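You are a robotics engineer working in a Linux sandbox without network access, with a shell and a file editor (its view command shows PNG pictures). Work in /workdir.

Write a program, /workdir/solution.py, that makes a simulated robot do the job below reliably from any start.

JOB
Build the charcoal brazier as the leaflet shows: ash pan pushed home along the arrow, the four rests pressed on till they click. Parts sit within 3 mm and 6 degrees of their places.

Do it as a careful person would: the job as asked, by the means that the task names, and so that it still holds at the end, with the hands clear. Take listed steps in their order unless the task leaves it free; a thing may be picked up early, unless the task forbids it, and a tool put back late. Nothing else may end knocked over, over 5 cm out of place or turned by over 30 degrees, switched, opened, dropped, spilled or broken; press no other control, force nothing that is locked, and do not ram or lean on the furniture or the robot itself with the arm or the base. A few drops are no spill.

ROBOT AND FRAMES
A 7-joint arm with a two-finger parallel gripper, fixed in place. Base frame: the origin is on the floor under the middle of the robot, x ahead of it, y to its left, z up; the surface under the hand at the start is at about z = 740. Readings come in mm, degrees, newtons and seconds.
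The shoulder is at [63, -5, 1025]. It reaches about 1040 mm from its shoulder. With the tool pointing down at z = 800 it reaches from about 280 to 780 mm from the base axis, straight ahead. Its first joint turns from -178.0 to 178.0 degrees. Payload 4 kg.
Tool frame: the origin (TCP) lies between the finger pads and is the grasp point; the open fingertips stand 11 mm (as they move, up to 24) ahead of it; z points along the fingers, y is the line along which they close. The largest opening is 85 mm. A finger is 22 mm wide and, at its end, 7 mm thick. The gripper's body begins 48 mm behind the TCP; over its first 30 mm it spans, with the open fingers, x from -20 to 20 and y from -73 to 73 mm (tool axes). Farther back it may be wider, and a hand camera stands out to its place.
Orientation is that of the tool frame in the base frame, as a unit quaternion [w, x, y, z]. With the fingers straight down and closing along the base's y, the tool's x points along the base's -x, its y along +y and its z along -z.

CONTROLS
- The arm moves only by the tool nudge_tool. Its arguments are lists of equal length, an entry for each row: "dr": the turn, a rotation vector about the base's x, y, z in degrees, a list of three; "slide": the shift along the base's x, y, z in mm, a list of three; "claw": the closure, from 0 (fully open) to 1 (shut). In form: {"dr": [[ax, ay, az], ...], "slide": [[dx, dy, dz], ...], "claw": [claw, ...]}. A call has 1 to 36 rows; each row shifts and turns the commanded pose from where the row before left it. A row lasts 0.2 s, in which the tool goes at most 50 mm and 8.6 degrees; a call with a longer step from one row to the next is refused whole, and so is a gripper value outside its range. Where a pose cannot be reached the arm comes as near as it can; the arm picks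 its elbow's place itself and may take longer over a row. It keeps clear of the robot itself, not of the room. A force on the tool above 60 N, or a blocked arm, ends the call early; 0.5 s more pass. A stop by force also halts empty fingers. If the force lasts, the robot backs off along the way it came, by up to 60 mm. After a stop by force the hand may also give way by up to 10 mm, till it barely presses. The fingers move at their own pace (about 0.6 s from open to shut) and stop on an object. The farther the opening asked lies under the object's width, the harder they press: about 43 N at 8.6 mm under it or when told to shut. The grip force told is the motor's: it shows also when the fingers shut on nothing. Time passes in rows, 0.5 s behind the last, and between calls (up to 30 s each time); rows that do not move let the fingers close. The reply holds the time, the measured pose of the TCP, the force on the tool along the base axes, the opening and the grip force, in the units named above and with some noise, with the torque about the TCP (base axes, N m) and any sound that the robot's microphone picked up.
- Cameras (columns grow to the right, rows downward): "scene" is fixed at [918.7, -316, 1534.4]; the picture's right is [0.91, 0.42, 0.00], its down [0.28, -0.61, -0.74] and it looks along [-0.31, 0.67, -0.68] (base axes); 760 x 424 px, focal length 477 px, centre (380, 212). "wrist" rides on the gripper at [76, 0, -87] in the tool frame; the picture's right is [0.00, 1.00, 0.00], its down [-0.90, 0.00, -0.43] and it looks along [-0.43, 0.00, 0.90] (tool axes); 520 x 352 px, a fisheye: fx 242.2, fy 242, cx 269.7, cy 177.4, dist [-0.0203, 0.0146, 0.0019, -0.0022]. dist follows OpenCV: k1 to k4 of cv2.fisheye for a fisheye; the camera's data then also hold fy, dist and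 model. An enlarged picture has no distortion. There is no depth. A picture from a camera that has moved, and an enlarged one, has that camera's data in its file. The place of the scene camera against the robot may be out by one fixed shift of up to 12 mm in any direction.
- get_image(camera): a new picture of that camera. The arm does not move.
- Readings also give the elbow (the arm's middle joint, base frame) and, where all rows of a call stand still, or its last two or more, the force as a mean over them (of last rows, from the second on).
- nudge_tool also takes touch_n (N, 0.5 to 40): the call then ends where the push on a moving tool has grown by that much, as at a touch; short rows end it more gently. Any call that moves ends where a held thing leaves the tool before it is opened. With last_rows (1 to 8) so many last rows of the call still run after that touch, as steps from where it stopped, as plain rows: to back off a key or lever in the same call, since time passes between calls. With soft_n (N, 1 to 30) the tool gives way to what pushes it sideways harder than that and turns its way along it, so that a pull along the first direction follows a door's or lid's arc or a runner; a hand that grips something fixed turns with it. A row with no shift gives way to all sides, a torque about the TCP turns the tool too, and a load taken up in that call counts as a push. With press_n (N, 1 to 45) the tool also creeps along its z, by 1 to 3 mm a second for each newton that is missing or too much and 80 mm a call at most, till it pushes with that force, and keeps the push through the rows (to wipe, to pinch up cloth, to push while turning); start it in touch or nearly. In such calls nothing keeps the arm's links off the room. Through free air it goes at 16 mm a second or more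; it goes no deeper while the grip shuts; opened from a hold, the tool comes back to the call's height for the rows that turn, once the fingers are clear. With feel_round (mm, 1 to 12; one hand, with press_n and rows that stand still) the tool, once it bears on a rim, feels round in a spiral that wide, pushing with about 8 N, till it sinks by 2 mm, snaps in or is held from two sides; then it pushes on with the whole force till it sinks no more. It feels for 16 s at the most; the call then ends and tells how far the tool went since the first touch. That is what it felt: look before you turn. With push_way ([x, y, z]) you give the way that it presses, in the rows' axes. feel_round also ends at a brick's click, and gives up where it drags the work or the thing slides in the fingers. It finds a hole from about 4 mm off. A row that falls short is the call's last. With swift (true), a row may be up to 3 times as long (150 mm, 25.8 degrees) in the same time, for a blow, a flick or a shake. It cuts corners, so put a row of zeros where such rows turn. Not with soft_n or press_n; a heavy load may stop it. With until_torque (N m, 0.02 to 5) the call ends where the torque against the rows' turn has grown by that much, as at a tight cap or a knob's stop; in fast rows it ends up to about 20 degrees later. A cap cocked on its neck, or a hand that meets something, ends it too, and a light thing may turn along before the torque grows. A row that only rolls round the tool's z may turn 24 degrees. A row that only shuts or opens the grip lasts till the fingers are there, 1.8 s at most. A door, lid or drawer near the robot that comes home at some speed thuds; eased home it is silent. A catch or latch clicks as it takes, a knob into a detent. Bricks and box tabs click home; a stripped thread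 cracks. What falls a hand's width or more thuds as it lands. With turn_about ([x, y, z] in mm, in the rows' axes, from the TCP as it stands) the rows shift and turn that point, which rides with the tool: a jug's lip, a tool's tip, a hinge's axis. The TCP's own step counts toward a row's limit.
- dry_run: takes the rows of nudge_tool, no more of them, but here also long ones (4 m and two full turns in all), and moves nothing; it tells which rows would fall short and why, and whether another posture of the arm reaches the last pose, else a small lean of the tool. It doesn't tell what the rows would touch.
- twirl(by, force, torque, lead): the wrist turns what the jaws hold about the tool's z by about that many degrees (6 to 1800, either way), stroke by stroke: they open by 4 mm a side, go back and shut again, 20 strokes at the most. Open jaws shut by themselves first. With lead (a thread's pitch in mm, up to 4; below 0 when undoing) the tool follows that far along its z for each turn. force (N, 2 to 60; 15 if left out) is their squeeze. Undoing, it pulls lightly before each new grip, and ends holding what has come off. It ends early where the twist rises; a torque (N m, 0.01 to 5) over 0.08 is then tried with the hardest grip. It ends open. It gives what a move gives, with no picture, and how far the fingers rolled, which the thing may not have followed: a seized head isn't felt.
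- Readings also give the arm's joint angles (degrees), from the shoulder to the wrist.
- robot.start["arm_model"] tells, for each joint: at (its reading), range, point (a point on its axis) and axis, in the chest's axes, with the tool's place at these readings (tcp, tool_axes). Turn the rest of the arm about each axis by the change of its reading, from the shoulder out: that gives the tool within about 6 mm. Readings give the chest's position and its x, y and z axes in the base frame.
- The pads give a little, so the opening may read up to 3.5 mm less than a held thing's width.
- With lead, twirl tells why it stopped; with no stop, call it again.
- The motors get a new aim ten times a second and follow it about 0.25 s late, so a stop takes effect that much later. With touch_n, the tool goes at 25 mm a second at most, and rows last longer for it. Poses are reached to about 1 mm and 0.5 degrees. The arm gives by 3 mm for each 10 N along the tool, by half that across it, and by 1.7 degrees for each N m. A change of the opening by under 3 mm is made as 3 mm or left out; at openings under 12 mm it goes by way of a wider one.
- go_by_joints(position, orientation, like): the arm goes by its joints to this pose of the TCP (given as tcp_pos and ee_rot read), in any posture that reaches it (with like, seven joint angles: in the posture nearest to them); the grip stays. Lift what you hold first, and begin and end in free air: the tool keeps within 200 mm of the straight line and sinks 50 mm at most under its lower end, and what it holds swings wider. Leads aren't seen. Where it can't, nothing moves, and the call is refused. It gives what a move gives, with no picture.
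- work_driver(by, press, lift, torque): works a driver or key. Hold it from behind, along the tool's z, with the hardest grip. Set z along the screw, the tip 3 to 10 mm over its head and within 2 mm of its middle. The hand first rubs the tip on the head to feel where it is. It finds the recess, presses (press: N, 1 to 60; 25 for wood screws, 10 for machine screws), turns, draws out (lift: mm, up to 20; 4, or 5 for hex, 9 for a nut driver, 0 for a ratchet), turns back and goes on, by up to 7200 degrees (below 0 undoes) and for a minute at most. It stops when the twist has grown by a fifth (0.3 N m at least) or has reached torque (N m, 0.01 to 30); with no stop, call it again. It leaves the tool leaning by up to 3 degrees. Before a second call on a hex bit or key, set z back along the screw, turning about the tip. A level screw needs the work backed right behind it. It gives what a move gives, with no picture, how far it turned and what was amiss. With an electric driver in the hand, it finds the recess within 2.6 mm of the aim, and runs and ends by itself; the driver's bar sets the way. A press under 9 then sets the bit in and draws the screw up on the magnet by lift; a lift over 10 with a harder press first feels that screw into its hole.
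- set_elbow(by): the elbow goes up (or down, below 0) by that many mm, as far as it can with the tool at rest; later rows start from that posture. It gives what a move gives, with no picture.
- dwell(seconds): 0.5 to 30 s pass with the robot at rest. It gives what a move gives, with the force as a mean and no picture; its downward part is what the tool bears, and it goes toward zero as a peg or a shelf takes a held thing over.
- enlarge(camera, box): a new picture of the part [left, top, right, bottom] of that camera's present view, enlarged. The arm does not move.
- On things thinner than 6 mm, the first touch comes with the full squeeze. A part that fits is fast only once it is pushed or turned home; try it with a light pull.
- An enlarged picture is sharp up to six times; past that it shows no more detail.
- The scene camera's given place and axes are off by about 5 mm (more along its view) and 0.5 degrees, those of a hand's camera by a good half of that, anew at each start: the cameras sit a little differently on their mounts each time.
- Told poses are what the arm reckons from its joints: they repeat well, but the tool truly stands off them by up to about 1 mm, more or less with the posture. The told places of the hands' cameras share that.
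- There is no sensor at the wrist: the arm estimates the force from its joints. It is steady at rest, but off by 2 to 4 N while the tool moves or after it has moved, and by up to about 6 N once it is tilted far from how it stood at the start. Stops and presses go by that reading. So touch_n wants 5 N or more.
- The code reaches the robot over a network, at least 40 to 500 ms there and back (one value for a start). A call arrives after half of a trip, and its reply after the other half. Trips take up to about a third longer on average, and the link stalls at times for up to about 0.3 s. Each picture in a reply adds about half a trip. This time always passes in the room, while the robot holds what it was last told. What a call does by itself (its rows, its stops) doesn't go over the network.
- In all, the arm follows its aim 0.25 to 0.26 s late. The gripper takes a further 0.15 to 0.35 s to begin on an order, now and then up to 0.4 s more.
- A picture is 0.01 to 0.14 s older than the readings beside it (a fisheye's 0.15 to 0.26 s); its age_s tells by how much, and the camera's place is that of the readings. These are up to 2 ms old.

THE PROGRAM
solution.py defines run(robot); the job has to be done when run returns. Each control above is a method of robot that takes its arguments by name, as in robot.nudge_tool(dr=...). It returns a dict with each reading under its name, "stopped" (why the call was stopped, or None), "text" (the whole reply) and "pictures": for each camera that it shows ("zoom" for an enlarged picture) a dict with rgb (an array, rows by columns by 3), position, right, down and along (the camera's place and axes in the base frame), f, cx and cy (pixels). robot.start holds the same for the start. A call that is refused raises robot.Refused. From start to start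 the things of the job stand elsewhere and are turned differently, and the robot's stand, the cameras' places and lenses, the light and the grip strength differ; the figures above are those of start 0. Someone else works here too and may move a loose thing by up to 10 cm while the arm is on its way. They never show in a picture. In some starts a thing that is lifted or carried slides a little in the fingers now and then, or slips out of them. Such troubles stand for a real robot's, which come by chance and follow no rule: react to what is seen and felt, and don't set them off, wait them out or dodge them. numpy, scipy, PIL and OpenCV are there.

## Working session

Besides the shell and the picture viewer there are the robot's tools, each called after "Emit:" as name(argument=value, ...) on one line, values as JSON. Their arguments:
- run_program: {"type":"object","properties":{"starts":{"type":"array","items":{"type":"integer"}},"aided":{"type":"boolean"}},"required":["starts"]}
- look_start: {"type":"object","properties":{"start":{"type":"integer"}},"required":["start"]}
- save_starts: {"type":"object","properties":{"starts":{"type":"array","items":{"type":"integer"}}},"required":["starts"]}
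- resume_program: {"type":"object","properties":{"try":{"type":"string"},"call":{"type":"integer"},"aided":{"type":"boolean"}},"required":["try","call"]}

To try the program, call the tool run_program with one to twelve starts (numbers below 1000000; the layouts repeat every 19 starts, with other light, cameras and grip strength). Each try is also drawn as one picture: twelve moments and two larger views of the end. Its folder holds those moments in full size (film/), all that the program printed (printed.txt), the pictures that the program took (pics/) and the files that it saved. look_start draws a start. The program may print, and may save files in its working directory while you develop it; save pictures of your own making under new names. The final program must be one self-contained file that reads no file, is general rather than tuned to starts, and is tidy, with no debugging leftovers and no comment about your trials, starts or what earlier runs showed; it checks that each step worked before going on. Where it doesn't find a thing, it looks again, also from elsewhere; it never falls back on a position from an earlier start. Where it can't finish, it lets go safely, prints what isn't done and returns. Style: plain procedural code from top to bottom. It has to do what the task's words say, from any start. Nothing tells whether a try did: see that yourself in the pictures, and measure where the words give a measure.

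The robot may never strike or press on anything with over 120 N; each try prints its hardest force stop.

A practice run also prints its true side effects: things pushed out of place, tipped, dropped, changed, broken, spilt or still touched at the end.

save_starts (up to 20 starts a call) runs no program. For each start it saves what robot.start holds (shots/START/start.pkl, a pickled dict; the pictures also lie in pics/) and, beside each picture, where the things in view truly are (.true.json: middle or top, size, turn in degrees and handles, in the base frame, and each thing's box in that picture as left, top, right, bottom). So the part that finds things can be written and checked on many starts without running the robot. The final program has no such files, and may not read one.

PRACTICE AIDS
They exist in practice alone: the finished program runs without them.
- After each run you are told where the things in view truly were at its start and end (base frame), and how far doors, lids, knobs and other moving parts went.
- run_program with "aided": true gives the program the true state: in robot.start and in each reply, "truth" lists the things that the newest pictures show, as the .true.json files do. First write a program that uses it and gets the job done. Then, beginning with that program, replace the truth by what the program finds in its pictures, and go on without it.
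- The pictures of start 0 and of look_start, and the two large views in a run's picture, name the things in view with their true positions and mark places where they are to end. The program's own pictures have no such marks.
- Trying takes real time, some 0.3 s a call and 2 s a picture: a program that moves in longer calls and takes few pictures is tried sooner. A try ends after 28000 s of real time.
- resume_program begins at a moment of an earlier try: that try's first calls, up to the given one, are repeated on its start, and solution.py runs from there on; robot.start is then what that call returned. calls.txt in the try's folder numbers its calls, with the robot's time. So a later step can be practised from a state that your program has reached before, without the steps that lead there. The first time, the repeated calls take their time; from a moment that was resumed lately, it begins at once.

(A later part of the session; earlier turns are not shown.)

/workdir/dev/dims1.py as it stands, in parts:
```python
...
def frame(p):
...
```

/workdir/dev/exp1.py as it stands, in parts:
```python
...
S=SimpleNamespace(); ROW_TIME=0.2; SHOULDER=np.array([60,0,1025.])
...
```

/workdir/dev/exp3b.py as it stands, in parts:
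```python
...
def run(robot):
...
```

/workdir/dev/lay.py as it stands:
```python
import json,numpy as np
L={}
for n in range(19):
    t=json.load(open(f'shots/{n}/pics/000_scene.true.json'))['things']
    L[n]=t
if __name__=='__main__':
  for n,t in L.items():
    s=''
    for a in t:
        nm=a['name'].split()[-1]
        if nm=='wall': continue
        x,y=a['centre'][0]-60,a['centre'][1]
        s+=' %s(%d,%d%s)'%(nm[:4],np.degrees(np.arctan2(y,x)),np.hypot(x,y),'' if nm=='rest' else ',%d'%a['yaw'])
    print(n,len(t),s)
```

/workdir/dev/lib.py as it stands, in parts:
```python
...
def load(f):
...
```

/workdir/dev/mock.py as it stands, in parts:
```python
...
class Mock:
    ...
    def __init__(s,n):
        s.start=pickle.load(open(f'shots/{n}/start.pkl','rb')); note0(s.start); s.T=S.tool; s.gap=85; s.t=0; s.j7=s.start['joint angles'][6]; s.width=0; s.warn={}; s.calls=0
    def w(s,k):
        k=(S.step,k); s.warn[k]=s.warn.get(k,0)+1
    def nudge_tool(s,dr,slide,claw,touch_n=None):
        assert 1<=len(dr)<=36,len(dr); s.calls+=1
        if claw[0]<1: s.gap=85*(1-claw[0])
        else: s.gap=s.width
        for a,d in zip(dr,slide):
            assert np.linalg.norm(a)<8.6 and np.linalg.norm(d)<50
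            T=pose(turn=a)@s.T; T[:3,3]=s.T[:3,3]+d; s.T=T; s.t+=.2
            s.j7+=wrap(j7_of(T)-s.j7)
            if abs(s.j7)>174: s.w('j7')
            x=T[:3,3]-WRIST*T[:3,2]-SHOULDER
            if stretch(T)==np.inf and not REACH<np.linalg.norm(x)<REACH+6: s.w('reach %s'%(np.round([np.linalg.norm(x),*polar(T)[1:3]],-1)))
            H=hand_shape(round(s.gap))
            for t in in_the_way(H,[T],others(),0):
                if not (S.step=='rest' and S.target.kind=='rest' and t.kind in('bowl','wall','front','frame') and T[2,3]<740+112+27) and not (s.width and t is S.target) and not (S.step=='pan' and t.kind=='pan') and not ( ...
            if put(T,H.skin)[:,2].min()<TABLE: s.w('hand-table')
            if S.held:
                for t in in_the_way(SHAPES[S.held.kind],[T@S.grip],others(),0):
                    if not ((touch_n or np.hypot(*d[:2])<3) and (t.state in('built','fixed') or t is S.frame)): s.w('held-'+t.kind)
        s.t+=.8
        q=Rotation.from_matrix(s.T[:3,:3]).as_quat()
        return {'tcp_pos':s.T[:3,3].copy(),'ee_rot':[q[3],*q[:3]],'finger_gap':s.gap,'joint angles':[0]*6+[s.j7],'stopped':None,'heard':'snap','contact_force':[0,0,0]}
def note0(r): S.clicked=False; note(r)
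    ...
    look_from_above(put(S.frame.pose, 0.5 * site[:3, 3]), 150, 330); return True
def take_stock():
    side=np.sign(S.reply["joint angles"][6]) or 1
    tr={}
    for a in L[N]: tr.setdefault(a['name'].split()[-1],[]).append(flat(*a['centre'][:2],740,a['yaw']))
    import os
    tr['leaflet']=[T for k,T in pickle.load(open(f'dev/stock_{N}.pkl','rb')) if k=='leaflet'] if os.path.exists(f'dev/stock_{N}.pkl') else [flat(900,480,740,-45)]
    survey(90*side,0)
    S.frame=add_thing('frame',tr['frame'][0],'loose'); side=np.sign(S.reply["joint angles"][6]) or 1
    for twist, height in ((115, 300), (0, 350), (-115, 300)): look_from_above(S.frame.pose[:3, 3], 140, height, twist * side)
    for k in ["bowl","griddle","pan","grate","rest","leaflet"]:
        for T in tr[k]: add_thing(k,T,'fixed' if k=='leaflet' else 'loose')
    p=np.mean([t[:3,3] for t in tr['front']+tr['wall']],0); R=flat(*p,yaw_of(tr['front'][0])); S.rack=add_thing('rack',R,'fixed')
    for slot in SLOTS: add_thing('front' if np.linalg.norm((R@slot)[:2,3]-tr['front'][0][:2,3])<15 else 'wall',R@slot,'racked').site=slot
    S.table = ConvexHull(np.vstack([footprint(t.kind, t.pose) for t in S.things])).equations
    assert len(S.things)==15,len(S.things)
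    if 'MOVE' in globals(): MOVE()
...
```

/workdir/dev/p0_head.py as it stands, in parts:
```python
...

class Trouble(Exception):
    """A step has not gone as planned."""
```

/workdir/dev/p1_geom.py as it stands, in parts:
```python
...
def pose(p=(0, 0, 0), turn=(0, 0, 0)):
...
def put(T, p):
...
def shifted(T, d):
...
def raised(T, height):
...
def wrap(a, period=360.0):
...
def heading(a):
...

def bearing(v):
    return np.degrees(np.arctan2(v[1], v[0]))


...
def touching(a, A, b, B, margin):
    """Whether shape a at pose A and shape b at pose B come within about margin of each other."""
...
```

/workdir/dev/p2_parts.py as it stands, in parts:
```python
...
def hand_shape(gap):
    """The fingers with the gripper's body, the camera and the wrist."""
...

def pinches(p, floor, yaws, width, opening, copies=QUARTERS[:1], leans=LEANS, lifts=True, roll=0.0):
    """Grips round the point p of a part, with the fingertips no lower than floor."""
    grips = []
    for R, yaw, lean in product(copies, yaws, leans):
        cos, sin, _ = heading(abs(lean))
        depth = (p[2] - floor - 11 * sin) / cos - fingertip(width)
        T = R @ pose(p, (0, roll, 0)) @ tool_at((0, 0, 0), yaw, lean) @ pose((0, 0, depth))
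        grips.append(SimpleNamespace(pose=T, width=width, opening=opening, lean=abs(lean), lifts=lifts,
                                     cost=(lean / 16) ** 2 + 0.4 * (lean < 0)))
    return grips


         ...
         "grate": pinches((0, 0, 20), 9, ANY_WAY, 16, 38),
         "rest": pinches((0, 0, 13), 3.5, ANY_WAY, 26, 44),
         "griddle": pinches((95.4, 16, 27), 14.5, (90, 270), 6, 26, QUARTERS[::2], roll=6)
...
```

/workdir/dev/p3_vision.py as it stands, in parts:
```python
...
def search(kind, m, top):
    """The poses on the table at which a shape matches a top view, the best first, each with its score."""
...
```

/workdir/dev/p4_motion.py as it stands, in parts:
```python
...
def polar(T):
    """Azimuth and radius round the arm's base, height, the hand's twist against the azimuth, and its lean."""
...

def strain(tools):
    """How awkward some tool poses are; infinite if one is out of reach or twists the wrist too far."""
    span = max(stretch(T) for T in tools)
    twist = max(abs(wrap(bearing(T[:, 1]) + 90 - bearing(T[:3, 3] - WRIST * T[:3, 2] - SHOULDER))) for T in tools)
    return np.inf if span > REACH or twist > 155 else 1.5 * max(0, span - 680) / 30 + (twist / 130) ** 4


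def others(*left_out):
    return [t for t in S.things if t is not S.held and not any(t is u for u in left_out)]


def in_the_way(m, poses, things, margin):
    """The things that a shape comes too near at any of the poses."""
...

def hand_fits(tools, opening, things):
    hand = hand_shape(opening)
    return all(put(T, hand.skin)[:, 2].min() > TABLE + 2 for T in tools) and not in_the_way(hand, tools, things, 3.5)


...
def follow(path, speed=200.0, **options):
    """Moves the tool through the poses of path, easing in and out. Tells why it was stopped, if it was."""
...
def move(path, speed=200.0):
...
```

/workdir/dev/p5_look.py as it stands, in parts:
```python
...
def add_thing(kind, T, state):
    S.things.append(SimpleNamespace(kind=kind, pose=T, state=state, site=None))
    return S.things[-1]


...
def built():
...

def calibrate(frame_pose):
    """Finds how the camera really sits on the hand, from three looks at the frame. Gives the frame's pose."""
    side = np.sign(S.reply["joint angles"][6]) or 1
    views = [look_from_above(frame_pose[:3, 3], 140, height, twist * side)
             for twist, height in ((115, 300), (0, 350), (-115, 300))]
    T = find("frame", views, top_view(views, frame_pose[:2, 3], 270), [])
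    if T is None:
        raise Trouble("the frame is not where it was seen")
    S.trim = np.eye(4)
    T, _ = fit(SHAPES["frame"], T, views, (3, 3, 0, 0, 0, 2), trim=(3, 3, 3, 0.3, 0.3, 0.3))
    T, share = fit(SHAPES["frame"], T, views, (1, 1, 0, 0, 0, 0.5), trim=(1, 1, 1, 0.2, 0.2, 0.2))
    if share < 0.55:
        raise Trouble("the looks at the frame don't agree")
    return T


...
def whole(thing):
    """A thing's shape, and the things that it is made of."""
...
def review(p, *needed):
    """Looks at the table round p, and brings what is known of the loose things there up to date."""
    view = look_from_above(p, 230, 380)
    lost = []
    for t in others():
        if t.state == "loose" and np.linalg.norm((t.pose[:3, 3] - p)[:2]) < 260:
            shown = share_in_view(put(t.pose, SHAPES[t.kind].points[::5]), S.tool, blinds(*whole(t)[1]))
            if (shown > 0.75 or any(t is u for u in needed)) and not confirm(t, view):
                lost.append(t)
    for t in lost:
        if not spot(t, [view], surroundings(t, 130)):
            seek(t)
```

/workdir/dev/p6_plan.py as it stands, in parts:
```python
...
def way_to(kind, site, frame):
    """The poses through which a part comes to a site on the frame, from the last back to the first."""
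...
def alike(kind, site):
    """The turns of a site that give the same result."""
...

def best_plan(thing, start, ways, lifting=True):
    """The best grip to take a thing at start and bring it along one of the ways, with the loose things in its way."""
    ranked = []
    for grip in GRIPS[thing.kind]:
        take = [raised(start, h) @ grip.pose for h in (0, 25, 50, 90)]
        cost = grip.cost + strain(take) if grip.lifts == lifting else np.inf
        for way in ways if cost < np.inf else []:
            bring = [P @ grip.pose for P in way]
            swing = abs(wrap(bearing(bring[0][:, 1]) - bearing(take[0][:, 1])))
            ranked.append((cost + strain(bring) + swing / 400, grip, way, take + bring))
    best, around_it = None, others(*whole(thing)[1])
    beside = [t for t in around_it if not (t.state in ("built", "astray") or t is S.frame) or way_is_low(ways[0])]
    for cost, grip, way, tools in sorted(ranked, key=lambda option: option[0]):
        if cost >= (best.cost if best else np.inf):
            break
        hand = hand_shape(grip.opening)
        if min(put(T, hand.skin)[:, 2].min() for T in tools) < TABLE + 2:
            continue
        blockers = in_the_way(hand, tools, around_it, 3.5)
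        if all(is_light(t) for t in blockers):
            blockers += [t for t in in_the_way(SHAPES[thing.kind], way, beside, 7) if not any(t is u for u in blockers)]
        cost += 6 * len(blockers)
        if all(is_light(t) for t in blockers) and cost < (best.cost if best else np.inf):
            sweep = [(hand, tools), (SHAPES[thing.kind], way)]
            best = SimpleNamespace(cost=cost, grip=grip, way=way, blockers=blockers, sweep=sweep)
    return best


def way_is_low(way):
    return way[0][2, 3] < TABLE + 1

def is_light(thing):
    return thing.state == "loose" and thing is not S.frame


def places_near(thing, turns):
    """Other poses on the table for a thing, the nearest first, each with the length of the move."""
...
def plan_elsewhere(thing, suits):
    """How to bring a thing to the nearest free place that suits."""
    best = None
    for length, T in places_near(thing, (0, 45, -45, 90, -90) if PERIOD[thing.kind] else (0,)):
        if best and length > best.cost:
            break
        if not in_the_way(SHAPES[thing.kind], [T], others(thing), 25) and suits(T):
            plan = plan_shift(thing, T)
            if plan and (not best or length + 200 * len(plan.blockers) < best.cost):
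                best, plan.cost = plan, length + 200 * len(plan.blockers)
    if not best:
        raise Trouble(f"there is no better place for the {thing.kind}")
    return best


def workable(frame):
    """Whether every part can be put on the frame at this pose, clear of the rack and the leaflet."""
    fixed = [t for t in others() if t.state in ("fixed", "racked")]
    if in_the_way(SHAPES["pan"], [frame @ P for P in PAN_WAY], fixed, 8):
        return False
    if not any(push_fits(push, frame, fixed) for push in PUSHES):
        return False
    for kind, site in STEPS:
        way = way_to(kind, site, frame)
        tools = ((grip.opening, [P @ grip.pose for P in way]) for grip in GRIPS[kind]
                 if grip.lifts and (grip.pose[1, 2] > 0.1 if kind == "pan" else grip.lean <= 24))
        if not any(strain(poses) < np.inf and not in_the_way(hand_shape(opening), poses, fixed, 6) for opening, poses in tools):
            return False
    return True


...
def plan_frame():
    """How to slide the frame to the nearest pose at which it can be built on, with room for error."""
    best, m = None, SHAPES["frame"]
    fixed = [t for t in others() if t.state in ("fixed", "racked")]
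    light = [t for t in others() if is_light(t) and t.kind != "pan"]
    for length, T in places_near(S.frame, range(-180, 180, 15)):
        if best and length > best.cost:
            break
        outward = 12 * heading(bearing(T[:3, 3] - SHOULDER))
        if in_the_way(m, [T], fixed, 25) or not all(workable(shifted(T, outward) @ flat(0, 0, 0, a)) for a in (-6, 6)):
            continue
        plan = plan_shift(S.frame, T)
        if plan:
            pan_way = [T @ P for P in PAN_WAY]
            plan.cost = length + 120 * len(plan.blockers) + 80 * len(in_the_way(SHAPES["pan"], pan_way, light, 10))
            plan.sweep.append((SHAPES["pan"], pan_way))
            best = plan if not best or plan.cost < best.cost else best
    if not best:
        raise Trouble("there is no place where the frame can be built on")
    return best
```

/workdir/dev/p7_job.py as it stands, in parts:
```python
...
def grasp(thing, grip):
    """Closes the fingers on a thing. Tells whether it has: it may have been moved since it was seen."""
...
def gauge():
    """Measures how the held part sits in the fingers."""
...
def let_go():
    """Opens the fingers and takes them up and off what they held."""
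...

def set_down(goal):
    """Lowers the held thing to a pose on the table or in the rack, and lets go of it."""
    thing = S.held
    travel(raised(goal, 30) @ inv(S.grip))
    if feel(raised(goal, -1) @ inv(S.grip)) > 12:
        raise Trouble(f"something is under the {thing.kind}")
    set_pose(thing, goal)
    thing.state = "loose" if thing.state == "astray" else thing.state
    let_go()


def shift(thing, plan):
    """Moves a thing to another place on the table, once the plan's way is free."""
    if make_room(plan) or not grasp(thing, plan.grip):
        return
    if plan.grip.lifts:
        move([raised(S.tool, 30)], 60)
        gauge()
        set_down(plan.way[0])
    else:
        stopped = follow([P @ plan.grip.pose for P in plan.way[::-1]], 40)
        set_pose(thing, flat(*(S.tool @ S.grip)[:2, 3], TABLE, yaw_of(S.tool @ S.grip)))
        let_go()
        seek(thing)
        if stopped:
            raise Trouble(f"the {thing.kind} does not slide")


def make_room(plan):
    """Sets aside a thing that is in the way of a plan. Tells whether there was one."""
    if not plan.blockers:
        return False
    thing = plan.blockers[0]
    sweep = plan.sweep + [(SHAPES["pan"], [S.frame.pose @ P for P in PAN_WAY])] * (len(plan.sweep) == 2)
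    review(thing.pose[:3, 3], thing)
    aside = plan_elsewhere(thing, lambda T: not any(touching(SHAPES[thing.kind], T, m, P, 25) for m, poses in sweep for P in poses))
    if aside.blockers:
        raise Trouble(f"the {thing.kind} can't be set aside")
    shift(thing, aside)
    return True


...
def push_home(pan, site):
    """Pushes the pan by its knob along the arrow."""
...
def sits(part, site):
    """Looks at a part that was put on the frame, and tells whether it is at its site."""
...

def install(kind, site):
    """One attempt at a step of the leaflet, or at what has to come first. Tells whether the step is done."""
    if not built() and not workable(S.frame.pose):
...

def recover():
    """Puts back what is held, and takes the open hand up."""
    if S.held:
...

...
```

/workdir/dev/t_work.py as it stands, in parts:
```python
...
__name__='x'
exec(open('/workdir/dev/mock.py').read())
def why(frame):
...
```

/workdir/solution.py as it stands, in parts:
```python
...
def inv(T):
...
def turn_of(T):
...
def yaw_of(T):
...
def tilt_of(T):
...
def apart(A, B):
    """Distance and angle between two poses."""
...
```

```bash
cd /workdir; head -20 runs/008_start4/printed.txt; cat dev/exp2b.py | head -50
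```

```text
   truth frame [([540.0, 381.0, 803.0], 49.0, 0, [740.0, 866.0])]
[[  0.   1.   0. -71.]
 [  1.  -0.   0.  75.]
 [  0.   0.  -1. 105.]
 [  0.   0.   0.   1.]]
shut [436.4, 376.0, 845.4] F [1.5, -1.0, 1.5] M [-0.13, 0.62, 0.01] gap 20.0  
   truth frame [([540.0, 381.0, 803.0], 49.0, 0, [740.0, 866.0])]
dragged [391.1, 357.3, 845.6] F [6.5, 1.9, 1.1] M [0.03, 0.27, 0.46] gap 20.3  
[490. 361. 740.] 49.00000000000001
   truth frame [([494.0, 366.0, 803.0], 51.0, 0, [740.0, 866.0])]
turned [401.9, 298.9, 845.6] F [-3.7, 1.8, 3.1] M [0.08, 0.41, -0.39] gap 21.2  
[490. 361. 740.] 83.99999999999999
   truth frame [([493.0, 348.0, 803.0], 75.0, 0, [740.0, 866.0])]
lift [410.0, 294.9, 855.0] F [0.8, -4.0, -7.5] M [-0.24, 0.49, -0.55] gap 21.2  
[-1.1 -3.8 -8.3]
   truth frame [([498.0, 347.0, 808.0], 77.0, 3, [739.0, 877.0])]
lift [407.4, 299.9, 887.6] F [2.4, -1.9, -11.0] M [-0.42, 0.62, -0.25] gap 20.3  
[  0.7  -0.9 -11.5]
   truth frame [([481.0, 362.0, 824.0], 84.0, 15, [738.0, 911.0])]
   truth frame [([483.0, 367.0, 803.0], 86.0, 0, [740.0, 866.0])]
def run(robot):
    S.robot=robot; S.claw=0; note(robot.start)
    F=truth('frame')[0]
    a,b=best([(F@flat(0,0,0,k)@tool_at(p,y),)*2 for k in(0,90,180,270) for p,y in (((75,71,105),0),((75,71,105),180),((71,75,105),90),((71,75,105),-90))])
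    g=inv(F)@a; print(g)
    jaws(45); travel(up(a,50)); follow([a],speed=50); f0=settle(); jaws(0); log('shut'); truth('frame')
    F2=shifted(F,(-50,-20,0))
    follow([F2@g],speed=30); log('dragged'); print(F2[:3,3],yaw_of(F2)); truth('frame')
    F2=F2@flat(0,0,0,35)
    follow([F2@flat(0,0,0,-k)@g for k in (28,21,14,7,0)],speed=30,spin=15); log('turned'); print(F2[:3,3],yaw_of(F2)); truth('frame')
    follow([up(F2@g,15)],speed=30); log('lift'); print(settle()-f0); truth('frame'); pic()
    follow([up(F2@g,40)],speed=30); log('lift'); print(settle()-f0); truth('frame')
    follow([F2@g],speed=30); release(45,'frame')
    P=truth('pan')[0]
    a,b=best([(P@tool_at((43*s,-15,30),y,l),)*2 for s in (-1,1) for y,l in ((-90,-15),(90,15))])
    pick(a,25,60,'pan'); follow([up(a,5)],speed=50); follow([a],speed=20); release(25,'pan')
    P=truth('griddle')[0]
    a,b=best([(P@flat(0,0,0,k)@pose((96.5,u*15,38),(0,6,0))@tool_at((0,0,0),y),)*2 for y in(90,-90) for k in (0,180) for u in (-1,1)])
    pick(a,30,50,'griddle'); follow([up(a,5)],speed=50); follow([a],speed=20); release(25,'griddle')
    P=truth('bowl')[0]
    a,b=best([(P@flat(0,0,0,k)@tool_at((86,0,77.5),y),)*2 for y in(90,-90) for k in (0,180)])
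    pick(a,25,60,'bowl'); follow([up(a,5)],speed=50); follow([a],speed=20); release(25,'bowl')
    out=[]
    travel(tool_at((450,0,1000),0))
    for gap in (85,45,26,16,0):
        jaws(gap); settle(); out.append((S.gap,S.tool,robot.enlarge(camera='wrist',box=[110,32,430,352])['pictures']['zoom']))
        c=robot.start['pictures']['scene']; q=S.tool[:3,3]+[0,0,70]-c['position']; u=c['cx']+c['f']*(q@c['right'])/(q@c['along']); v=c['cy']+c['f']*(q@c['down'])/(q@c['along'])
        if gap in(85,0): out.append((S.gap,S.tool,robot.enlarge(camera='scene',box=[max(u-80,0),max(v-70,0),u+80,v+70])['pictures']['zoom']))
    pickle.dump(out,open('grip.pkl','wb'))
```

```bash
cd /workdir; export OMP_NUM_THREADS=1 OPENBLAS_NUM_THREADS=1; python - <<'E'
def sub(p,a,b):
    s=open(p).read(); assert a in s,(p,a); open(p,'w').write(s.replace(a,b))
s=open('dev/p7_job.py').read()
a=s.index('def install('); b=s.index('def recover(')
s=s[:a]+'''def fetch(kind, site):
    """Takes the handiest part of a kind. Gives its site, or None if something else had to be done first."""
    sites = alike(kind, site)
    ways = [way_to(kind, s, S.frame.pose) for s in sites]

    def effort(part, T):
        plan = best_plan(part, T, ways)
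        return plan.cost if plan else np.inf

    def handy(T):
        plan = best_plan(part, shifted(T, 10 * heading(bearing(T[:3, 3] - SHOULDER))), ways)
        return plan and not plan.blockers

    part = min((t for t in S.things if t.kind == kind and t.state != "built"),
               key=lambda t: (t.state != "astray", effort(t, t.pose)))
    if kind == "pan":
        review(put(S.frame.pose, PAN_WAY[0][:3, 3]))
    if part.state == "loose":
        review(part.pose[:3, 3], part)
    plan = best_plan(part, part.pose, ways)
    if not plan:
        shift(part, plan_elsewhere(part, handy))
    elif not make_room(plan) and grasp(part, plan.grip):
        move([raised(S.tool, 30)], 60)
        gauge()
        return next(s for s, way in zip(sites, ways) if way is plan.way)
    return None


def install(kind, site):
    """One attempt at a step of the leaflet, or at what has to come first. Tells whether the step is done."""
    if not built() and not workable(S.frame.pose):
        review(S.frame.pose[:3, 3], S.frame)
        shift(S.frame, plan_frame())
        return False
    part = next((t for t in S.things if t.kind == "pan" == kind and t.state == "astray"), None)
    if not part:
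        site = fetch(kind, site)
        if site is None:
            return False
        seat = {"pan": slide_in, "rest": press_on}.get(kind, lower_in)
        if not any(seat(site) for _ in range(3)):
            raise Trouble(f"the {kind} does not go into its place")
        part = S.held
        part.pose, part.state = S.tool @ S.grip if kind == "pan" else S.frame.pose @ site, "astray"
        let_go()
    if kind == "pan":
        push_home(part, site)
    if sits(part, site):
        part.state, part.site, part.pose = "built", site, S.frame.pose @ site
    return part.state == "built"


'''+s[b:]
open('dev/p7_job.py','w').write(s)
sub('dev/p7_job.py','''stopped = follow([P @ plan.grip.pose for P in plan.way[::-1]], 40)''','''stopped = follow([P @ plan.grip.pose for P in plan.way[::-1]], 25, touch_n=28)''')
sub('dev/p6_plan.py','in_the_way(SHAPES[thing.kind], way, beside, 7)','in_the_way(SHAPES[thing.kind], way, beside, 7 if lifting else 11)')
E
(timeout 500 python dev/mock.py "[15,14,0]" > /tmp/s1.txt 2>&1 & timeout 500 python dev/mock.py "[1,3,6,12,16,17,18]" > /tmp/s2.txt 2>&1; wait); cat /tmp/s1.txt /tmp/s2.txt | uniq | grep -v "is built"
```

```text
Trying again: there is no better place for the rest
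Stopped: there is no better place for the rest. Not done: rest, griddle
L 15 robot 387s calls 194 pics 76 cpu 309s [SLIDE frame 25 45°] fram wall/24 wall wall/12 fron pan/8 bowl/24 grat rest/24 rest/12 rest 
L 14 robot 468s calls 236 pics 86 cpu 85s [lift pan 50 0°] pan [SLIDE frame 75 45°] fram wall wall wall fron pan/8 bowl/24 grat rest rest rest/12 rest/24 grid {('-', 'j7'): 1, ('wall', 'hand-pan'): 7}
L 0 robot 463s calls 236 pics 86 cpu 22s [lift griddle 50 0°] grid/12 [SLIDE frame 50 30°] fram wall/12 wall/12 wall fron pan/8 bowl/24 grat rest/12 rest/24 rest rest grid/24 
L 1 robot 457s calls 232 pics 85 cpu 6s [SLIDE frame 0 45°] fram wall/24 wall wall/24 fron pan/8 [SLIDE bowl 25 45°] bowl/24 bowl/24 grat/12 rest/24 rest/12 rest rest/12 grid/12 
L 3 robot 454s calls 232 pics 85 cpu 8s [SLIDE frame 0 60°] fram wall/24 wall wall/24 fron pan/8 [SLIDE bowl 25 0°] bowl/12 bowl/24 grat/12 rest/24 rest/12 rest rest/12 grid 
L 6 robot 433s calls 220 pics 82 cpu 7s [SLIDE frame 0 45°] fram wall/12 wall wall/12 fron pan/8 bowl/12 grat rest/12 rest rest rest/24 grid {('-', 'j7'): 1}
L 12 robot 459s calls 232 pics 85 cpu 9s [SLIDE frame 50 90°] fram wall/12 wall wall/12 fron pan/8 [SLIDE bowl 100 0°] bowl/36 bowl/24 grat rest/12 rest rest/12 rest/12 grid 
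L 16 robot 432s calls 220 pics 82 cpu 6s [SLIDE frame 0 45°] fram wall/12 wall wall/24 fron pan/8 bowl grat/12 rest/24 rest rest rest/12 grid 
L 17 robot 428s calls 220 pics 82 cpu 7s [SLIDE frame 0 60°] fram wall/12 wall wall/24 fron pan/8 bowl/12 grat rest/12 rest rest rest/12 grid 
L 18 robot 408s calls 208 pics 79 cpu 5s wall wall wall fron pan/8 bowl grat rest rest rest rest/12 grid 
```

```bash
cd /workdir; export OMP_NUM_THREADS=1 OPENBLAS_NUM_THREADS=1; cat > dev/t_dbg.py <<'E'
import sys; sys.argv=sys.argv[:2]
__name__='x'
exec(open('/workdir/dev/mock.py').read())
_pe=plan_elsewhere
def plan_elsewhere(t,suits):
    if t.kind!='rest': return _pe(t,suits)
    print([(u.kind,polar(u.pose)[:2].round()) for u in S.things if u.state in('loose','fixed')])
    for g in GRIPS['rest']:
        take=[raised(t.pose, h) @ g.pose for h in (0, 25, 50, 90)]
        if strain(take)<np.inf: print(g.lean,round(strain(take),1),[u.kind for u in in_the_way(hand_shape(44),take,others(t),3.5)],round(min(put(T, hand_shape(44).skin)[:, 2].min() for T in take)-740,1),end=' ; ')
    import itertools
    print(); print([(round(l),polar(T)[:2].round(),[u.kind for u in in_the_way(SHAPES['rest'], [T], others(t), 25)]) for l,T in itertools.islice(places_near(t,(0,)),0,60,6)])
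    sys.exit()
N=15;S.pics=0; S.step='-'; S.log=[]; S.target=None; S.pending=0; R=Mock(N); run(R)
E
python dev/t_dbg.py 0
```

```text
[('frame', array([ 57., 653.])), ('griddle', array([ 34., 676.])), ('rest', array([ 68., 558.])), ('leaflet', array([ 31., 939.])), ('rack', array([ 79., 581.]))]
0 0.0 ['bowl', 'rack', 'wall'] 5.6 ; 12 0.0 ['bowl', 'rack', 'wall'] 5.5 ; 12 0.0 ['bowl', 'rack', 'wall'] 5.5 ; 24 0.0 ['frame', 'bowl', 'rest', 'rack'] 5.4 ; 24 0.5 ['bowl', 'rack', 'wall'] 5.4 ; 36 0.0 ['frame', 'bowl', 'rest', 'rack'] 5.2 ; 0 0.0 ['bowl', 'wall'] 5.6 ; 12 0.0 ['bowl', 'wall'] 5.5 ; 12 0.0 ['bowl', 'rack'] 5.5 ; 24 0.1 ['frame', 'bowl', 'rest', 'wall'] 5.4 ; 24 0.0 ['bowl', 'rack'] 5.4 ; 36 0.1 ['frame', 'bowl', 'rest', 'wall'] 5.2 ; 36 0.6 ['rack'] 5.2 ; 0 0.2 ['rack'] 5.6 ; 12 0.2 ['bowl', 'wall'] 5.5 ; 12 0.1 ['rack'] 5.5 ; 24 0.3 ['bowl', 'rest', 'wall'] 5.4 ; 24 0.1 ['rack'] 5.4 ; 36 0.4 ['frame', 'bowl', 'rest', 'front', 'wall'] 5.2 ; 36 0.1 ['rack'] 5.2 ; 0 0.6 ['rack'] 5.6 ; 12 0.7 ['bowl', 'rack'] 5.5 ; 12 0.5 ['rack'] 5.5 ; 24 0.9 ['frame', 'bowl', 'rack', 'wall'] 5.4 ; 24 0.4 ['rack'] 5.4 ; 36 1.0 ['frame', 'bowl', 'rest', 'rack', 'wall'] 5.2 ; 36 0.3 ['rack'] 5.2 ; 0 1.5 ['rack'] 5.6 ; 12 1.7 ['bowl', 'rack', 'wall'] 5.5 ; 12 1.4 ['rack'] 5.5 ; 24 1.9 ['bowl', 'rest', 'rack', 'wall'] 5.4 ; 24 1.2 ['rack'] 5.4 ; 36 1.0 ['rack'] 5.2 ; 12 1.9 ['bowl', 'rack', 'wall'] 5.5 ; 24 1.7 ['frame', 'bowl', 'rest', 'rack'] 5.4 ; 36 1.5 ['frame', 'bowl', 'rest', 'rack'] 5.2 ; 0 0.9 ['bowl', 'wall'] 5.6 ; 12 1.0 ['bowl', 'rack'] 5.5 ; 12 0.7 ['bowl', 'wall'] 5.5 ; 24 1.2 ['bowl', 'rack'] 5.4 ; 24 0.6 ['frame', 'bowl', 'rest', 'wall'] 5.4 ; 36 1.9 ['rack'] 5.2 ; 36 0.4 ['frame', 'bowl', 'rest', 'wall'] 5.2 ; 0 0.3 ['frame', 'bowl', 'rest', 'rack', 'wall'] 5.6 ; 12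 0.4 ['rack'] 5.5 ; 12 0.2 ['frame', 'bowl', 'rest', 'front', 'wall'] 5.5 ; 24 0.5 ['rack'] 5.4 ; 24 0.2 ['frame', 'bowl', 'rest', 'front', 'wall'] 5.4 ; 36 0.6 ['rack'] 5.2 ; 36 0.1 ['frame', 'bowl', 'pan', 'rest', 'front', 'wall'] 5.2 ; 0 0.1 ['bowl', 'rack', 'wall'] 5.6 ; 12 0.1 ['bowl', 'rack'] 5.5 ; 12 0.0 ['bowl', 'rack'] 5.5 ; 24 0.1 ['rack'] 5.4 ; 24 0.0 ['frame', 'bowl', 'grate', 'rack', 'wall'] 5.4 ; 36 0.2 ['rack'] 5.2 ; 36 0.0 ['frame', 'bowl', 'pan', 'grate', 'rest', 'rack', 'front', 'wall'] 5.2 ; 0 0.0 ['bowl', 'rack', 'wall'] 5.6 ; 12 0.0 ['bowl', 'rack'] 5.5 ; 12 0.0 ['bowl', 'rack', 'wall'] 5.5 ; 24 0.0 ['rack'] 5.4 ; 24 0.1 ['bowl', 'grate', 'rest', 'rack', 'wall'] 5.4 ; 36 0.0 ['rack'] 5.2 ; 0 0.0 ['frame', 'bowl', 'rest', 'rack', 'wall'] 5.6 ; 12 0.0 ['rack'] 5.5 ; 12 0.0 ['frame', 'bowl', 'rest', 'rack', 'wall', 'wall'] 5.5 ; 24 0.0 ['rack'] 5.4 ; 24 1.0 ['frame', 'bowl', 'rest', 'rack', 'wall', 'wall'] 5.4 ; 36 0.0 ['rack'] 5.2 ; 
[(25, array([ 66., 573.]), ['frame', 'rack']), (25, array([ 66., 561.]), ['frame']), (25, array([ 71., 555.]), ['rack']), (25, array([ 67., 578.]), ['frame', 'rack']), (50, array([ 64., 589.]), ['frame', 'wall']), (50, array([ 63., 566.]), ['frame', 'wall']), (50, array([ 73., 554.]), ['rack']), (50, array([ 65., 598.]), ['frame', 'rack', 'wall']), (75, array([ 61., 590.]), ['frame', 'pan', 'wall']), (75, array([ 71., 628.]), ['rack'])]
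```

```bash
cd /workdir; export OMP_NUM_THREADS=1 OPENBLAS_NUM_THREADS=1; cat > dev/ed.py <<'E'
def sub(p,a,b):
    import glob
    p=glob.glob('/workdir/dev/p%s_*.py'%p)[0]; s=open(p).read(); assert s.count(a)>=1,(p,a); open(p,'w').write(s.replace(a,b))
def fn(p,name,text):
    """replace top-level function"""
    import glob,re
    p=glob.glob('/workdir/dev/p%s_*.py'%p)[0]; s=open(p).read()
    m=re.search(r'^def %s\(.*?(?=^\S|\Z)'%name,s[:],re.S|re.M); a=s.index('def %s('%name) if s.startswith('def %s('%name) else s.index('\ndef %s('%name)+1
    m=re.compile(r'\n\n\n(?=\S)|\n*\Z').search(s,a); b=m.start()
    open(p,'w').write(s[:a]+text.strip('\n')+s[b:] if text else s[:a]+s[m.end():])
E
python - <<'E'
import sys; sys.path.insert(0,'dev')
from ed import *
fn(1,'bearing','''def bearing(v):
    return np.degrees(np.arctan2(v[..., 1], v[..., 0]))''')
fn(4,'stretch','''def wrist_of(T):
    return T[..., :3, 3] - WRIST * T[..., :3, 2] - SHOULDER


def stretch(T):
    """How far the wrist is from the shoulder at tool poses; infinite where the arm can't take a pose."""
    x, y, z = np.moveaxis(wrist_of(T), -1, 0)
    out, span = np.hypot(x, y), np.sqrt(x * x + y * y + z * z)
    pitch = np.arctan2(z, out) - np.arccos(np.clip((span ** 2 + FOREARM ** 2 - UPPER_ARM ** 2) / (2 * span * FOREARM), -1, 1))
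    straight = (x * T[..., 0, 2] + y * T[..., 1, 2]) / out * np.cos(pitch) + T[..., 2, 2] * np.sin(pitch)
    off_base = np.linalg.norm(T[..., :2, 3] - SHOULDER[:2], axis=-1)
    return np.where((258 < span) & (span < REACH) & (out > 180) & (off_base > 225) & (straight > -0.4), span, np.inf)''')
fn(4,'strain','''def strain(tools):
    """How awkward rows of tool poses are; infinite if one is out of reach or twists the wrist too far."""
    tools = np.asarray(tools)
    twist = abs(wrap(bearing(tools[..., :3, 1]) + 90 - bearing(wrist_of(tools)))).max(-1)
    return np.maximum(0, stretch(tools).max(-1) - 680) / 20 + np.where(twist < 155, (twist / 130) ** 4, np.inf)''')
fn(4,'hand_fits','')
fn(6,'best_plan','''def best_plan(thing, start, ways, lifting=True):
    """The best grip to take a thing at start and bring it along one of the ways, with the loose things in its way."""
    grips = [grip for grip in GRIPS[thing.kind] if grip.lifts == lifting]
    holds = np.array([grip.pose for grip in grips]).reshape(-1, 1, 4, 4)
    takes = np.array([raised(start, h) for h in (0, 25, 50, 90)]) @ holds
    brings = np.array(ways) @ holds[:, None]
    swing = abs(wrap(bearing(brings[:, :, 0, :3, 1]) - bearing(takes[:, :1, :3, 1])))
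    costs = (strain(takes) + [grip.cost for grip in grips])[:, None] + strain(brings) + swing / 400
    near = others(*whole(thing)[1])
    beside = [t for t in near if ways[0][0][2, 3] < TABLE + 1 or not (t is S.frame or t.state in ("built", "astray"))]

    @lru_cache(None)
    def met_taking(g):
        return in_the_way(hand_shape(grips[g].opening), takes[g], near, 3.5)

    best = SimpleNamespace(cost=np.inf)
    for g, w in zip(*np.unravel_index(np.argsort(costs, axis=None), costs.shape)):
        if costs[g, w] >= best.cost:
            break
        if not all(map(is_light, met_taking(g))) or costs[g, w] + 6 * len(met_taking(g)) >= best.cost:
            continue
        hand = hand_shape(grips[g].opening)
        met = met_taking(g) + in_the_way(hand, brings[g, w], near, 3.5)
        met += in_the_way(SHAPES[thing.kind], ways[w], beside, 7 if lifting else 11)
        blockers = list({id(t): t for t in met}.values())
        cost = costs[g, w] + 6 * len(blockers)
        if all(map(is_light, blockers)) and cost < best.cost and put(takes[g, 0], hand.skin)[:, 2].min() > TABLE + 2:
            sweep = [(hand, [*takes[g], *brings[g, w]]), (SHAPES[thing.kind], ways[w])]
            best = SimpleNamespace(cost=cost, grip=grips[g], way=ways[w], blockers=blockers, sweep=sweep)
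    return best if best.cost < np.inf else None''')
fn(6,'way_is_low','')
sub(6,'''        tools = ((grip.opening, [P @ grip.pose for P in way]) for grip in GRIPS[kind]
                 if grip.lifts and (grip.pose[1, 2] > 0.1 if kind == "pan" else grip.lean <= 24))
        if not any(strain(poses) < np.inf and not in_the_way(hand_shape(opening), poses, fixed, 6) for opening, poses in tools):
''','''        grips = [grip for grip in GRIPS[kind] if grip.lifts and (grip.pose[1, 2] > 0.1 if kind == "pan" else grip.lean <= 24)]
        tools = np.array(way) @ np.array([grip.pose for grip in grips])[:, None]
        if all(in_the_way(hand_shape(grips[g].opening), tools[g], fixed, 6) for g in np.flatnonzero(strain(tools) < np.inf)):
''')
sub(6,'''            plan.cost = length + 120''','''            plan.blockers += [t for t in in_the_way(m, [T], light, 35) if not any(t is u for u in plan.blockers)]
            plan.cost = length + 120''')
sub(2,'lifts=True, roll=0.0):','lifts=True, roll=0.0, cost=0.0):')
sub(2,'cost=(lean / 16) ** 2','cost=cost + (lean / 16) ** 2')
sub(2,'"rest": pinches((0, 0, 13), 3.5, ANY_WAY, 26, 44),','''"rest": pinches((0, 0, 13), 3.5, ANY_WAY, 26, 44) + pinches((0, 0, 15), 8, range(5, 360, 10), 26, 36, cost=2),''')
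sub(7,'touching(SHAPES[thing.kind], T, m, P, 25)','touching(SHAPES[thing.kind], T, m, P, 38)')
E
(timeout 500 python dev/mock.py "[15,14,0,8,2,4,5]" > /tmp/s1.txt 2>&1 & timeout 500 python dev/mock.py "[1,3,6,12,16,17,18,7,9,10,11,13]" > /tmp/s2.txt 2>&1; wait); cat /tmp/s1.txt /tmp/s2.txt | uniq | grep -v "is built"
```

```text
Trying again: there is no better place for the bowl
Stopped: there is no better place for the bowl. Not done: wall, wall, wall, front, pan, bowl, grate, rest, rest, rest, rest, griddle
L 15 robot 54s calls 21 pics 20 cpu 273s  
L 1 robot 484s calls 248 pics 89 cpu 32s [lift grate 25 0°] grat [SLIDE frame 0 45°] fram wall/24 wall wall/24 fron pan/8 [SLIDE bowl 25 45°] bowl/24 bowl/24 grat/12 rest/24 rest/12 rest rest/12 grid/12 
L 3 robot 454s calls 232 pics 85 cpu 4s [SLIDE frame 0 60°] fram wall/24 wall wall/24 fron pan/8 [SLIDE bowl 25 0°] bowl/12 bowl/24 grat/12 rest/24 rest/12 rest rest/12 grid 
L 6 robot 432s calls 220 pics 82 cpu 16s [SLIDE frame 25 45°] fram wall/12 wall wall/24 fron pan/8 bowl/24 grat rest/24 rest rest/12 rest/24 grid {('-', 'j7'): 1}
L 12 robot 459s calls 232 pics 85 cpu 5s [SLIDE frame 50 90°] fram wall/12 wall wall/12 fron pan/8 [SLIDE bowl 100 0°] bowl/36 bowl/24 grat rest/12 rest rest/12 rest/12 grid 
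L 16 robot 432s calls 220 pics 82 cpu 3s [SLIDE frame 0 45°] fram wall/12 wall wall/24 fron pan/8 bowl grat/12 rest/24 rest rest rest/12 grid 
L 17 robot 453s calls 236 pics 86 cpu 32s [lift grate 50 45°] grat/12 [SLIDE frame 0 60°] fram wall/12 wall wall/24 fron pan/8 bowl/12 grat/12 rest/12 rest rest rest/12 grid 
L 18 robot 408s calls 208 pics 79 cpu 3s wall wall wall fron pan/8 bowl grat rest rest rest rest/12 grid 
L 7 robot 431s calls 220 pics 82 cpu 3s [SLIDE frame 50 0°] fram wall wall wall fron pan/8 bowl/12 grat/12 rest rest rest rest grid/12 
L 9 robot 467s calls 240 pics 87 cpu 4s wall wall wall fron [lift pan 25 0°] pan [lift pan 25 45°] pan/8 pan/8 bowl grat rest rest rest rest grid 
L 10 robot 434s calls 221 pics 82 cpu 13s [SLIDE frame 0 90°] fram wall wall wall fron pan/8 bowl grat rest rest rest rest/12 grid 
L 11 robot 432s calls 221 pics 82 cpu 31s [SLIDE frame 25 135°] fram wall wall wall/12 fron pan/8 bowl grat/24 rest/12 rest rest rest/12 grid/36 
L 13 robot 430s calls 224 pics 83 cpu 4s wall wall wall fron [lift pan 0 45°] pan pan/8 bowl/12 grat rest rest rest rest grid 
```

```bash
cd /workdir; export OMP_NUM_THREADS=1 OPENBLAS_NUM_THREADS=1; python - <<'E'
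import sys; sys.path.insert(0,'dev')
from ed import *
sub(6,'''            plan.blockers += [t for t in in_the_way(m, [T], light, 35) if not any(t is u for u in plan.blockers)]
            plan.cost = length + 120 * len(plan.blockers) + 80 * len(in_the_way(SHAPES["pan"], pan_way, light, 10))
''','''            plan.blockers += [t for t in in_the_way(m, [T], light, 35) if t.kind == "rest" and t not in plan.blockers]
            later = in_the_way(SHAPES["pan"], pan_way, light, 10)
            plan.cost = length + sum(90 + 2 * SHAPES[t.kind].high[0] for t in plan.blockers + later)
''')
sub(0,'''class Trouble(Exception):''','''class Thing(SimpleNamespace):
    """A thing on the table. No two are the same, even if they look it."""
    __eq__, __ne__, __hash__ = object.__eq__, object.__ne__, object.__hash__


class Trouble(Exception):''')
sub(5,'S.things.append(SimpleNamespace(kind=kind, pose=T, state=state, site=None))','S.things.append(Thing(kind=kind, pose=T, state=state, site=None, stuck=False))')
sub(5,'any(t is u for u in needed)','t in needed')
sub(4,'t is not S.held and not any(t is u for u in left_out)','t is not S.held and t not in left_out')
sub(6,'list({id(t): t for t in met}.values())','list(dict.fromkeys(met))')
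sub(6,'return thing.state == "loose" and thing is not S.frame','return thing.state == "loose" and thing is not S.frame and not thing.stuck')
sub(6,'''    if not best:
        raise Trouble(f"there is no better place for the {thing.kind}")''','''    if not best:
        thing.stuck = True
        raise Trouble(f"there is no better place for the {thing.kind}")''')
E
cat > dev/wrap.py <<'E'


# ================================================================ DEV WRAPPER
import pickle, time, traceback
np.set_printoptions(precision=1, suppress=True, linewidth=200)
LOG = open("log.txt", "w")
SHOTS = []
TRUTH = {"t": []}
def P(*a):
    print("%5.0f" % S.reply.get("time_s", -1), *a, file=LOG, flush=True)
def true_pose(t):
    """nearest truth entry -> error of bbox centre in base axes, yaw error, tilt"""
    return None
def terr(kind, T):
    b = put(T, SHAPES[kind].skin); c = put(T, (0, 0, 0)) ; mid = put(T, (SHAPES[kind].low + SHAPES[kind].high) / 2)
    ts = [a for a in TRUTH["t"] if a["name"].split()[-1] == kind]
    if not ts: return "-"
    a = min(ts, key=lambda a: np.linalg.norm(np.subtract(a["centre"], mid)))
    return "err %s yaw %.1f truetilt %s esttilt %.1f" % (mid - a["centre"], wrap(yaw_of(T) - a["yaw"], PERIOD[kind] or 1e-3), a.get("tilt"), tilt_of(T))
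class Spy:
    def __init__(s, r): s.r = r; s.Refused = r.Refused; s.start = r.start; s.n = 0
    def __getattr__(s, name):
        def call(**k):
            s.n += 1
            r = getattr(s.r, name)(**k)
            if name == "enlarge":
                TRUTH["t"] = r.get("truth") or []
                z = dict(r["pictures"]["zoom"], tool=S.tool, gap=S.gap, trim=S.trim, truth=TRUTH["t"], grip=getattr(S, "grip", None), held=S.held and S.held.kind,
                         things=[(t.kind, t.state, t.pose, t.site) for t in S.things], call=s.n)
                z["rgb"] = cv2.imencode(".png", z["rgb"])[1]
                SHOTS.append(z)
            elif name == "nudge_tool":
                if r["stopped"] or r.get("heard") or "touch_n" in k or VERBOSE:
                    P("    #%d" % s.n, "rows", len(k["dr"]), "tcp", np.array(r["tcp_pos"]), "F", np.array(r["contact_force"]), "gap", r["finger_gap"], "touch", k.get("touch_n"), r["stopped"] or "", r.get("heard") or "")
            return r
        return call
VERBOSE = False
def _trace(name, after=None, before=None):
    f = globals()[name]
    def g(*a, **k):
        if before: P(name, before(*a, **k))
        try:
            r = f(*a, **k)
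        except Trouble as e:
            if not getattr(e, "seen", 0): P("!!", name, "#%d" % S.robot.n, e); e.seen = 1
            raise
        if after: P("  " + name, after(r, *a, **k))
        return r
    globals()[name] = g
_fit = fit
def fit(m, T, views, spread, axes=None, blinds=(), trim=None):
    r = _fit(m, T, views, spread, axes, blinds, trim); S.shares = (getattr(S, "shares", []) + [round(r[1], 2)])[-3:]; S.lastfit = r[0]; return r
def sh(): 
    s, S.shares = getattr(S, "shares", []), []
    return "pic%d share %s" % (len(SHOTS) - 1, s)
def six(D): return np.r_[D[:3, 3], turn_of(D)]
_trace("take_stock", lambda r: "\n" + "\n".join("        %s %s %s" % (t.kind, polar(t.pose)[:2], terr(t.kind, t.pose)) for t in S.things) + " trim %s" % six(S.trim))
_trace("install", before=lambda k, s: "======== %s #%d" % (k, S.robot.n))
_trace("confirm", lambda r, t, v: "%s %s %s %s" % (t.kind, r, sh(), terr(t.kind, t.pose)))
_trace("spot", lambda r, t, v, a: "%s %s %s %s" % (t.kind, r, sh(), terr(t.kind, t.pose)))
_trace("grasp", lambda r, t, g: "%s %s gap %.1f lean %d j7 %.0f" % (t.kind, r, S.gap, g.lean, S.reply["joint angles"][6]))
_trace("shift", before=lambda t, p: "%s lifts=%s %.0fmm %.0fdeg blockers %s" % (t.kind, p.grip.lifts, *apart(t.pose, p.way[0]), [b.kind for b in p.blockers]))
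_gauge = gauge
def gauge():
    g = S.grip
    try: _gauge()
    finally: P("  gauge", sh(), "moved", six(S.grip @ inv(g)), terr(S.held.kind, S.tool @ S.grip))
_trace("feel", lambda r, *a, **k: "short %.1f" % r)
_aim = aim
def aim(T):
    n = S.robot.n; _aim(T)
    if S.robot.n - n > 1: P("  aim calls", S.robot.n - n, "left %.2f %.2f" % apart(S.tool, T))
_trace("sits", lambda r, part, site: "%s %s off %s | %s" % (r, sh(), six(inv(S.frame.pose @ site) @ S.lastfit), terr(part.kind, S.lastfit)))
for _n in ("seek", "recover", "push_home", "line_up", "set_down"): _trace(_n, before=lambda *a: "#%d" % S.robot.n)
for _n in ("move", "calibrate", "plan_elsewhere", "plan_frame"): _trace(_n)
_run = run
def run(robot):
    S.reply = robot.start
    try:
        _run(Spy(robot))
    except Exception:
        traceback.print_exc(); traceback.print_exc(file=LOG)
    finally:
        P("END"); pickle.dump(SHOTS, open("shots.pkl", "wb"))
E
cat > dev/mk.sh <<'E'
#!/bin/sh
# mk.sh [dev]
cd /workdir; cat dev/p[0-9]_*.py > solution.py
[ "$1" = dev ] && cat dev/wrap.py >> solution.py
python -c "import ast;ast.parse(open('solution.py').read())"
E
chmod +x dev/mk.sh; dev/mk.sh dev; python -c "
import json;print(json.load(open('shots/0/pics/000_scene.true.json'))['things'][0])"; timeout 300 python dev/mock.py "[15]"
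```

```text
{'name': 'brazier frame', 'centre': [604.0, 405.0, 803.0], 'size': [180.0, 180.0, 126.0], 'yaw': -129.0, 'tilt': 0, 'foot_top_z': [740.0, 866.0], 'box': [339, 163, 444, 268]}
The brazier is built.
L 15 robot 440s calls 220 pics 82 cpu 5s [SLIDE frame 25 45°] fram wall/24 wall wall/12 fron pan/8 bowl/24 grat rest/24 rest/12 rest rest/12 grid/12 
```

Emit:
run_program(starts=[8,4], aided=true)

```text
start 8: the program ran to its end; ended at 697 s after 500 calls; force stops 0; side effects: none; picture: runs/013_start8/film.png
truly, at the start (base frame, mm): brazier frame middle [514.0, 303.0, 803.0], turned -40.0 degrees; brazier front middle [200.0, 313.0, 793.0], turned -45.0 degrees; brazier wall middle [228.0, 342.0, 793.0], turned -45.0 degrees; brazier wall middle [259.0, 373.0, 793.0], turned -45.0 degrees; brazier wall middle [287.0, 401.0, 793.0], turned -45.0 degrees; ash pan middle [545.0, 66.0, 757.0], turned -42.0 degrees; fire bowl middle [378.0, 576.0, 775.0], turned 38.0 degrees; fire grate middle [606.0, -47.0, 756.0], turned -61.0 degrees; round griddle middle [801.0, 14.0, 760.0], turned 145.0 degrees; griddle rest middle [450.0, 463.0, 755.0], turned -36.0 degrees; griddle rest middle [418.0, 176.0, 755.0], turned -67.0 degrees; griddle rest middle [113.0, 537.0, 755.0], turned 126.0 degrees; griddle rest middle [647.0, -150.0, 755.0], turned 141.0 degrees
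truly, at the end (base frame, mm): brazier frame middle [514.0, 303.0, 803.0], turned -40.0 degrees; brazier front middle [466.0, 246.0, 803.0], turned -40.0 degrees; brazier wall middle [457.0, 352.0, 803.0], turned -130.0 degrees; ash pan middle [498.0, 282.0, 775.0], turned -41.0 degrees; fire bowl middle [515.0, 304.0, 836.0], turned -40.0 degrees; fire grate middle [517.0, 305.0, 820.0], turned -40.0 degrees; round griddle middle [801.0, 14.0, 760.0], turned 145.0 degrees; griddle rest middle [450.0, 463.0, 755.0], turned -36.0 degrees; griddle rest middle [86.0, 514.0, 753.0], turned 148.0 degrees; griddle rest middle [647.0, -150.0, 755.0], turned 141.0 degrees
Trying again: the rest has slid too far in the fingers
Trying again: the rest does not go into its place
Trying again: the rest does not go into its place
Trying again: the rest does not go into its place
Trying again: the rest has left the fingers
Trying again: the rest does not go into its place
Trying again: the rest has left the fingers
Stopped: the rest has left the fingers. Not done: rest, rest, rest, rest, griddle

start 4: the program ran to its end; ended at 1178 s after 773 calls; force stops 0; side effects: none; picture: runs/013_start4/film.png
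truly, at the start (base frame, mm): brazier frame middle [540.0, 381.0, 803.0], turned 49.0 degrees; brazier front middle [200.0, 384.0, 793.0], turned -45.0 degrees; brazier wall middle [228.0, 412.0, 793.0], turned -45.0 degrees; brazier wall middle [259.0, 443.0, 793.0], turned -45.0 degrees; brazier wall middle [287.0, 472.0, 793.0], turned -45.0 degrees; ash pan middle [427.0, 224.0, 757.0], turned 137.0 degrees; fire bowl middle [469.0, 655.0, 775.0], turned -115.0 degrees; fire grate middle [547.0, 86.0, 756.0], turned -1.0 degrees; round griddle middle [776.0, 133.0, 760.0], turned -137.0 degrees; griddle rest middle [362.0, 302.0, 755.0], turned -127.0 degrees; griddle rest middle [131.0, 476.0, 755.0], turned -144.0 degrees; griddle rest middle [71.0, 662.0, 755.0], turned 82.0 degrees; griddle rest middle [716.0, -37.0, 755.0], turned 88.0 degrees
truly, at the end (base frame, mm): brazier frame middle [522.0, 413.0, 803.0], turned 25.0 degrees; brazier front middle [555.0, 346.0, 803.0], turned -154.0 degrees; brazier wall middle [490.0, 481.0, 803.0], turned -155.0 degrees; brazier wall middle [454.0, 380.0, 803.0], turned -65.0 degrees; brazier wall middle [589.0, 445.0, 803.0], turned -65.0 degrees; ash pan middle [534.0, 388.0, 775.0], turned 25.0 degrees; fire bowl middle [522.0, 413.0, 836.0], turned -155.0 degrees; fire grate middle [522.0, 413.0, 820.0], turned 25.0 degrees; round griddle middle [776.0, 133.0, 760.0], turned -137.0 degrees; griddle rest middle [442.0, 272.0, 753.0], turned -126.0 degrees; griddle rest middle [131.0, 476.0, 755.0], turned -144.0 degrees; griddle rest middle [71.0, 663.0, 755.0], turned 79.0 degrees; griddle rest middle [716.0, -37.0, 755.0], turned 88.0 degrees
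Trying again: the wall does not go into its place
Trying again: the wall does not go into its place
Trying again: something is under the wall
Trying again: something is under the wall
Trying again: the front does not go into its place
Trying again: the frame was not where it had been
Trying again: the rest does not go into its place
Trying again: the rest does not go into its place
Trying again: the rest does not go into its place
Trying again: the rest does not go into its place
Trying again: the rest has left the fingers
Trying again: the rest does not go into its place
Stopped: the rest does not go into its place. Not done: rest, rest, rest, rest, griddle
```

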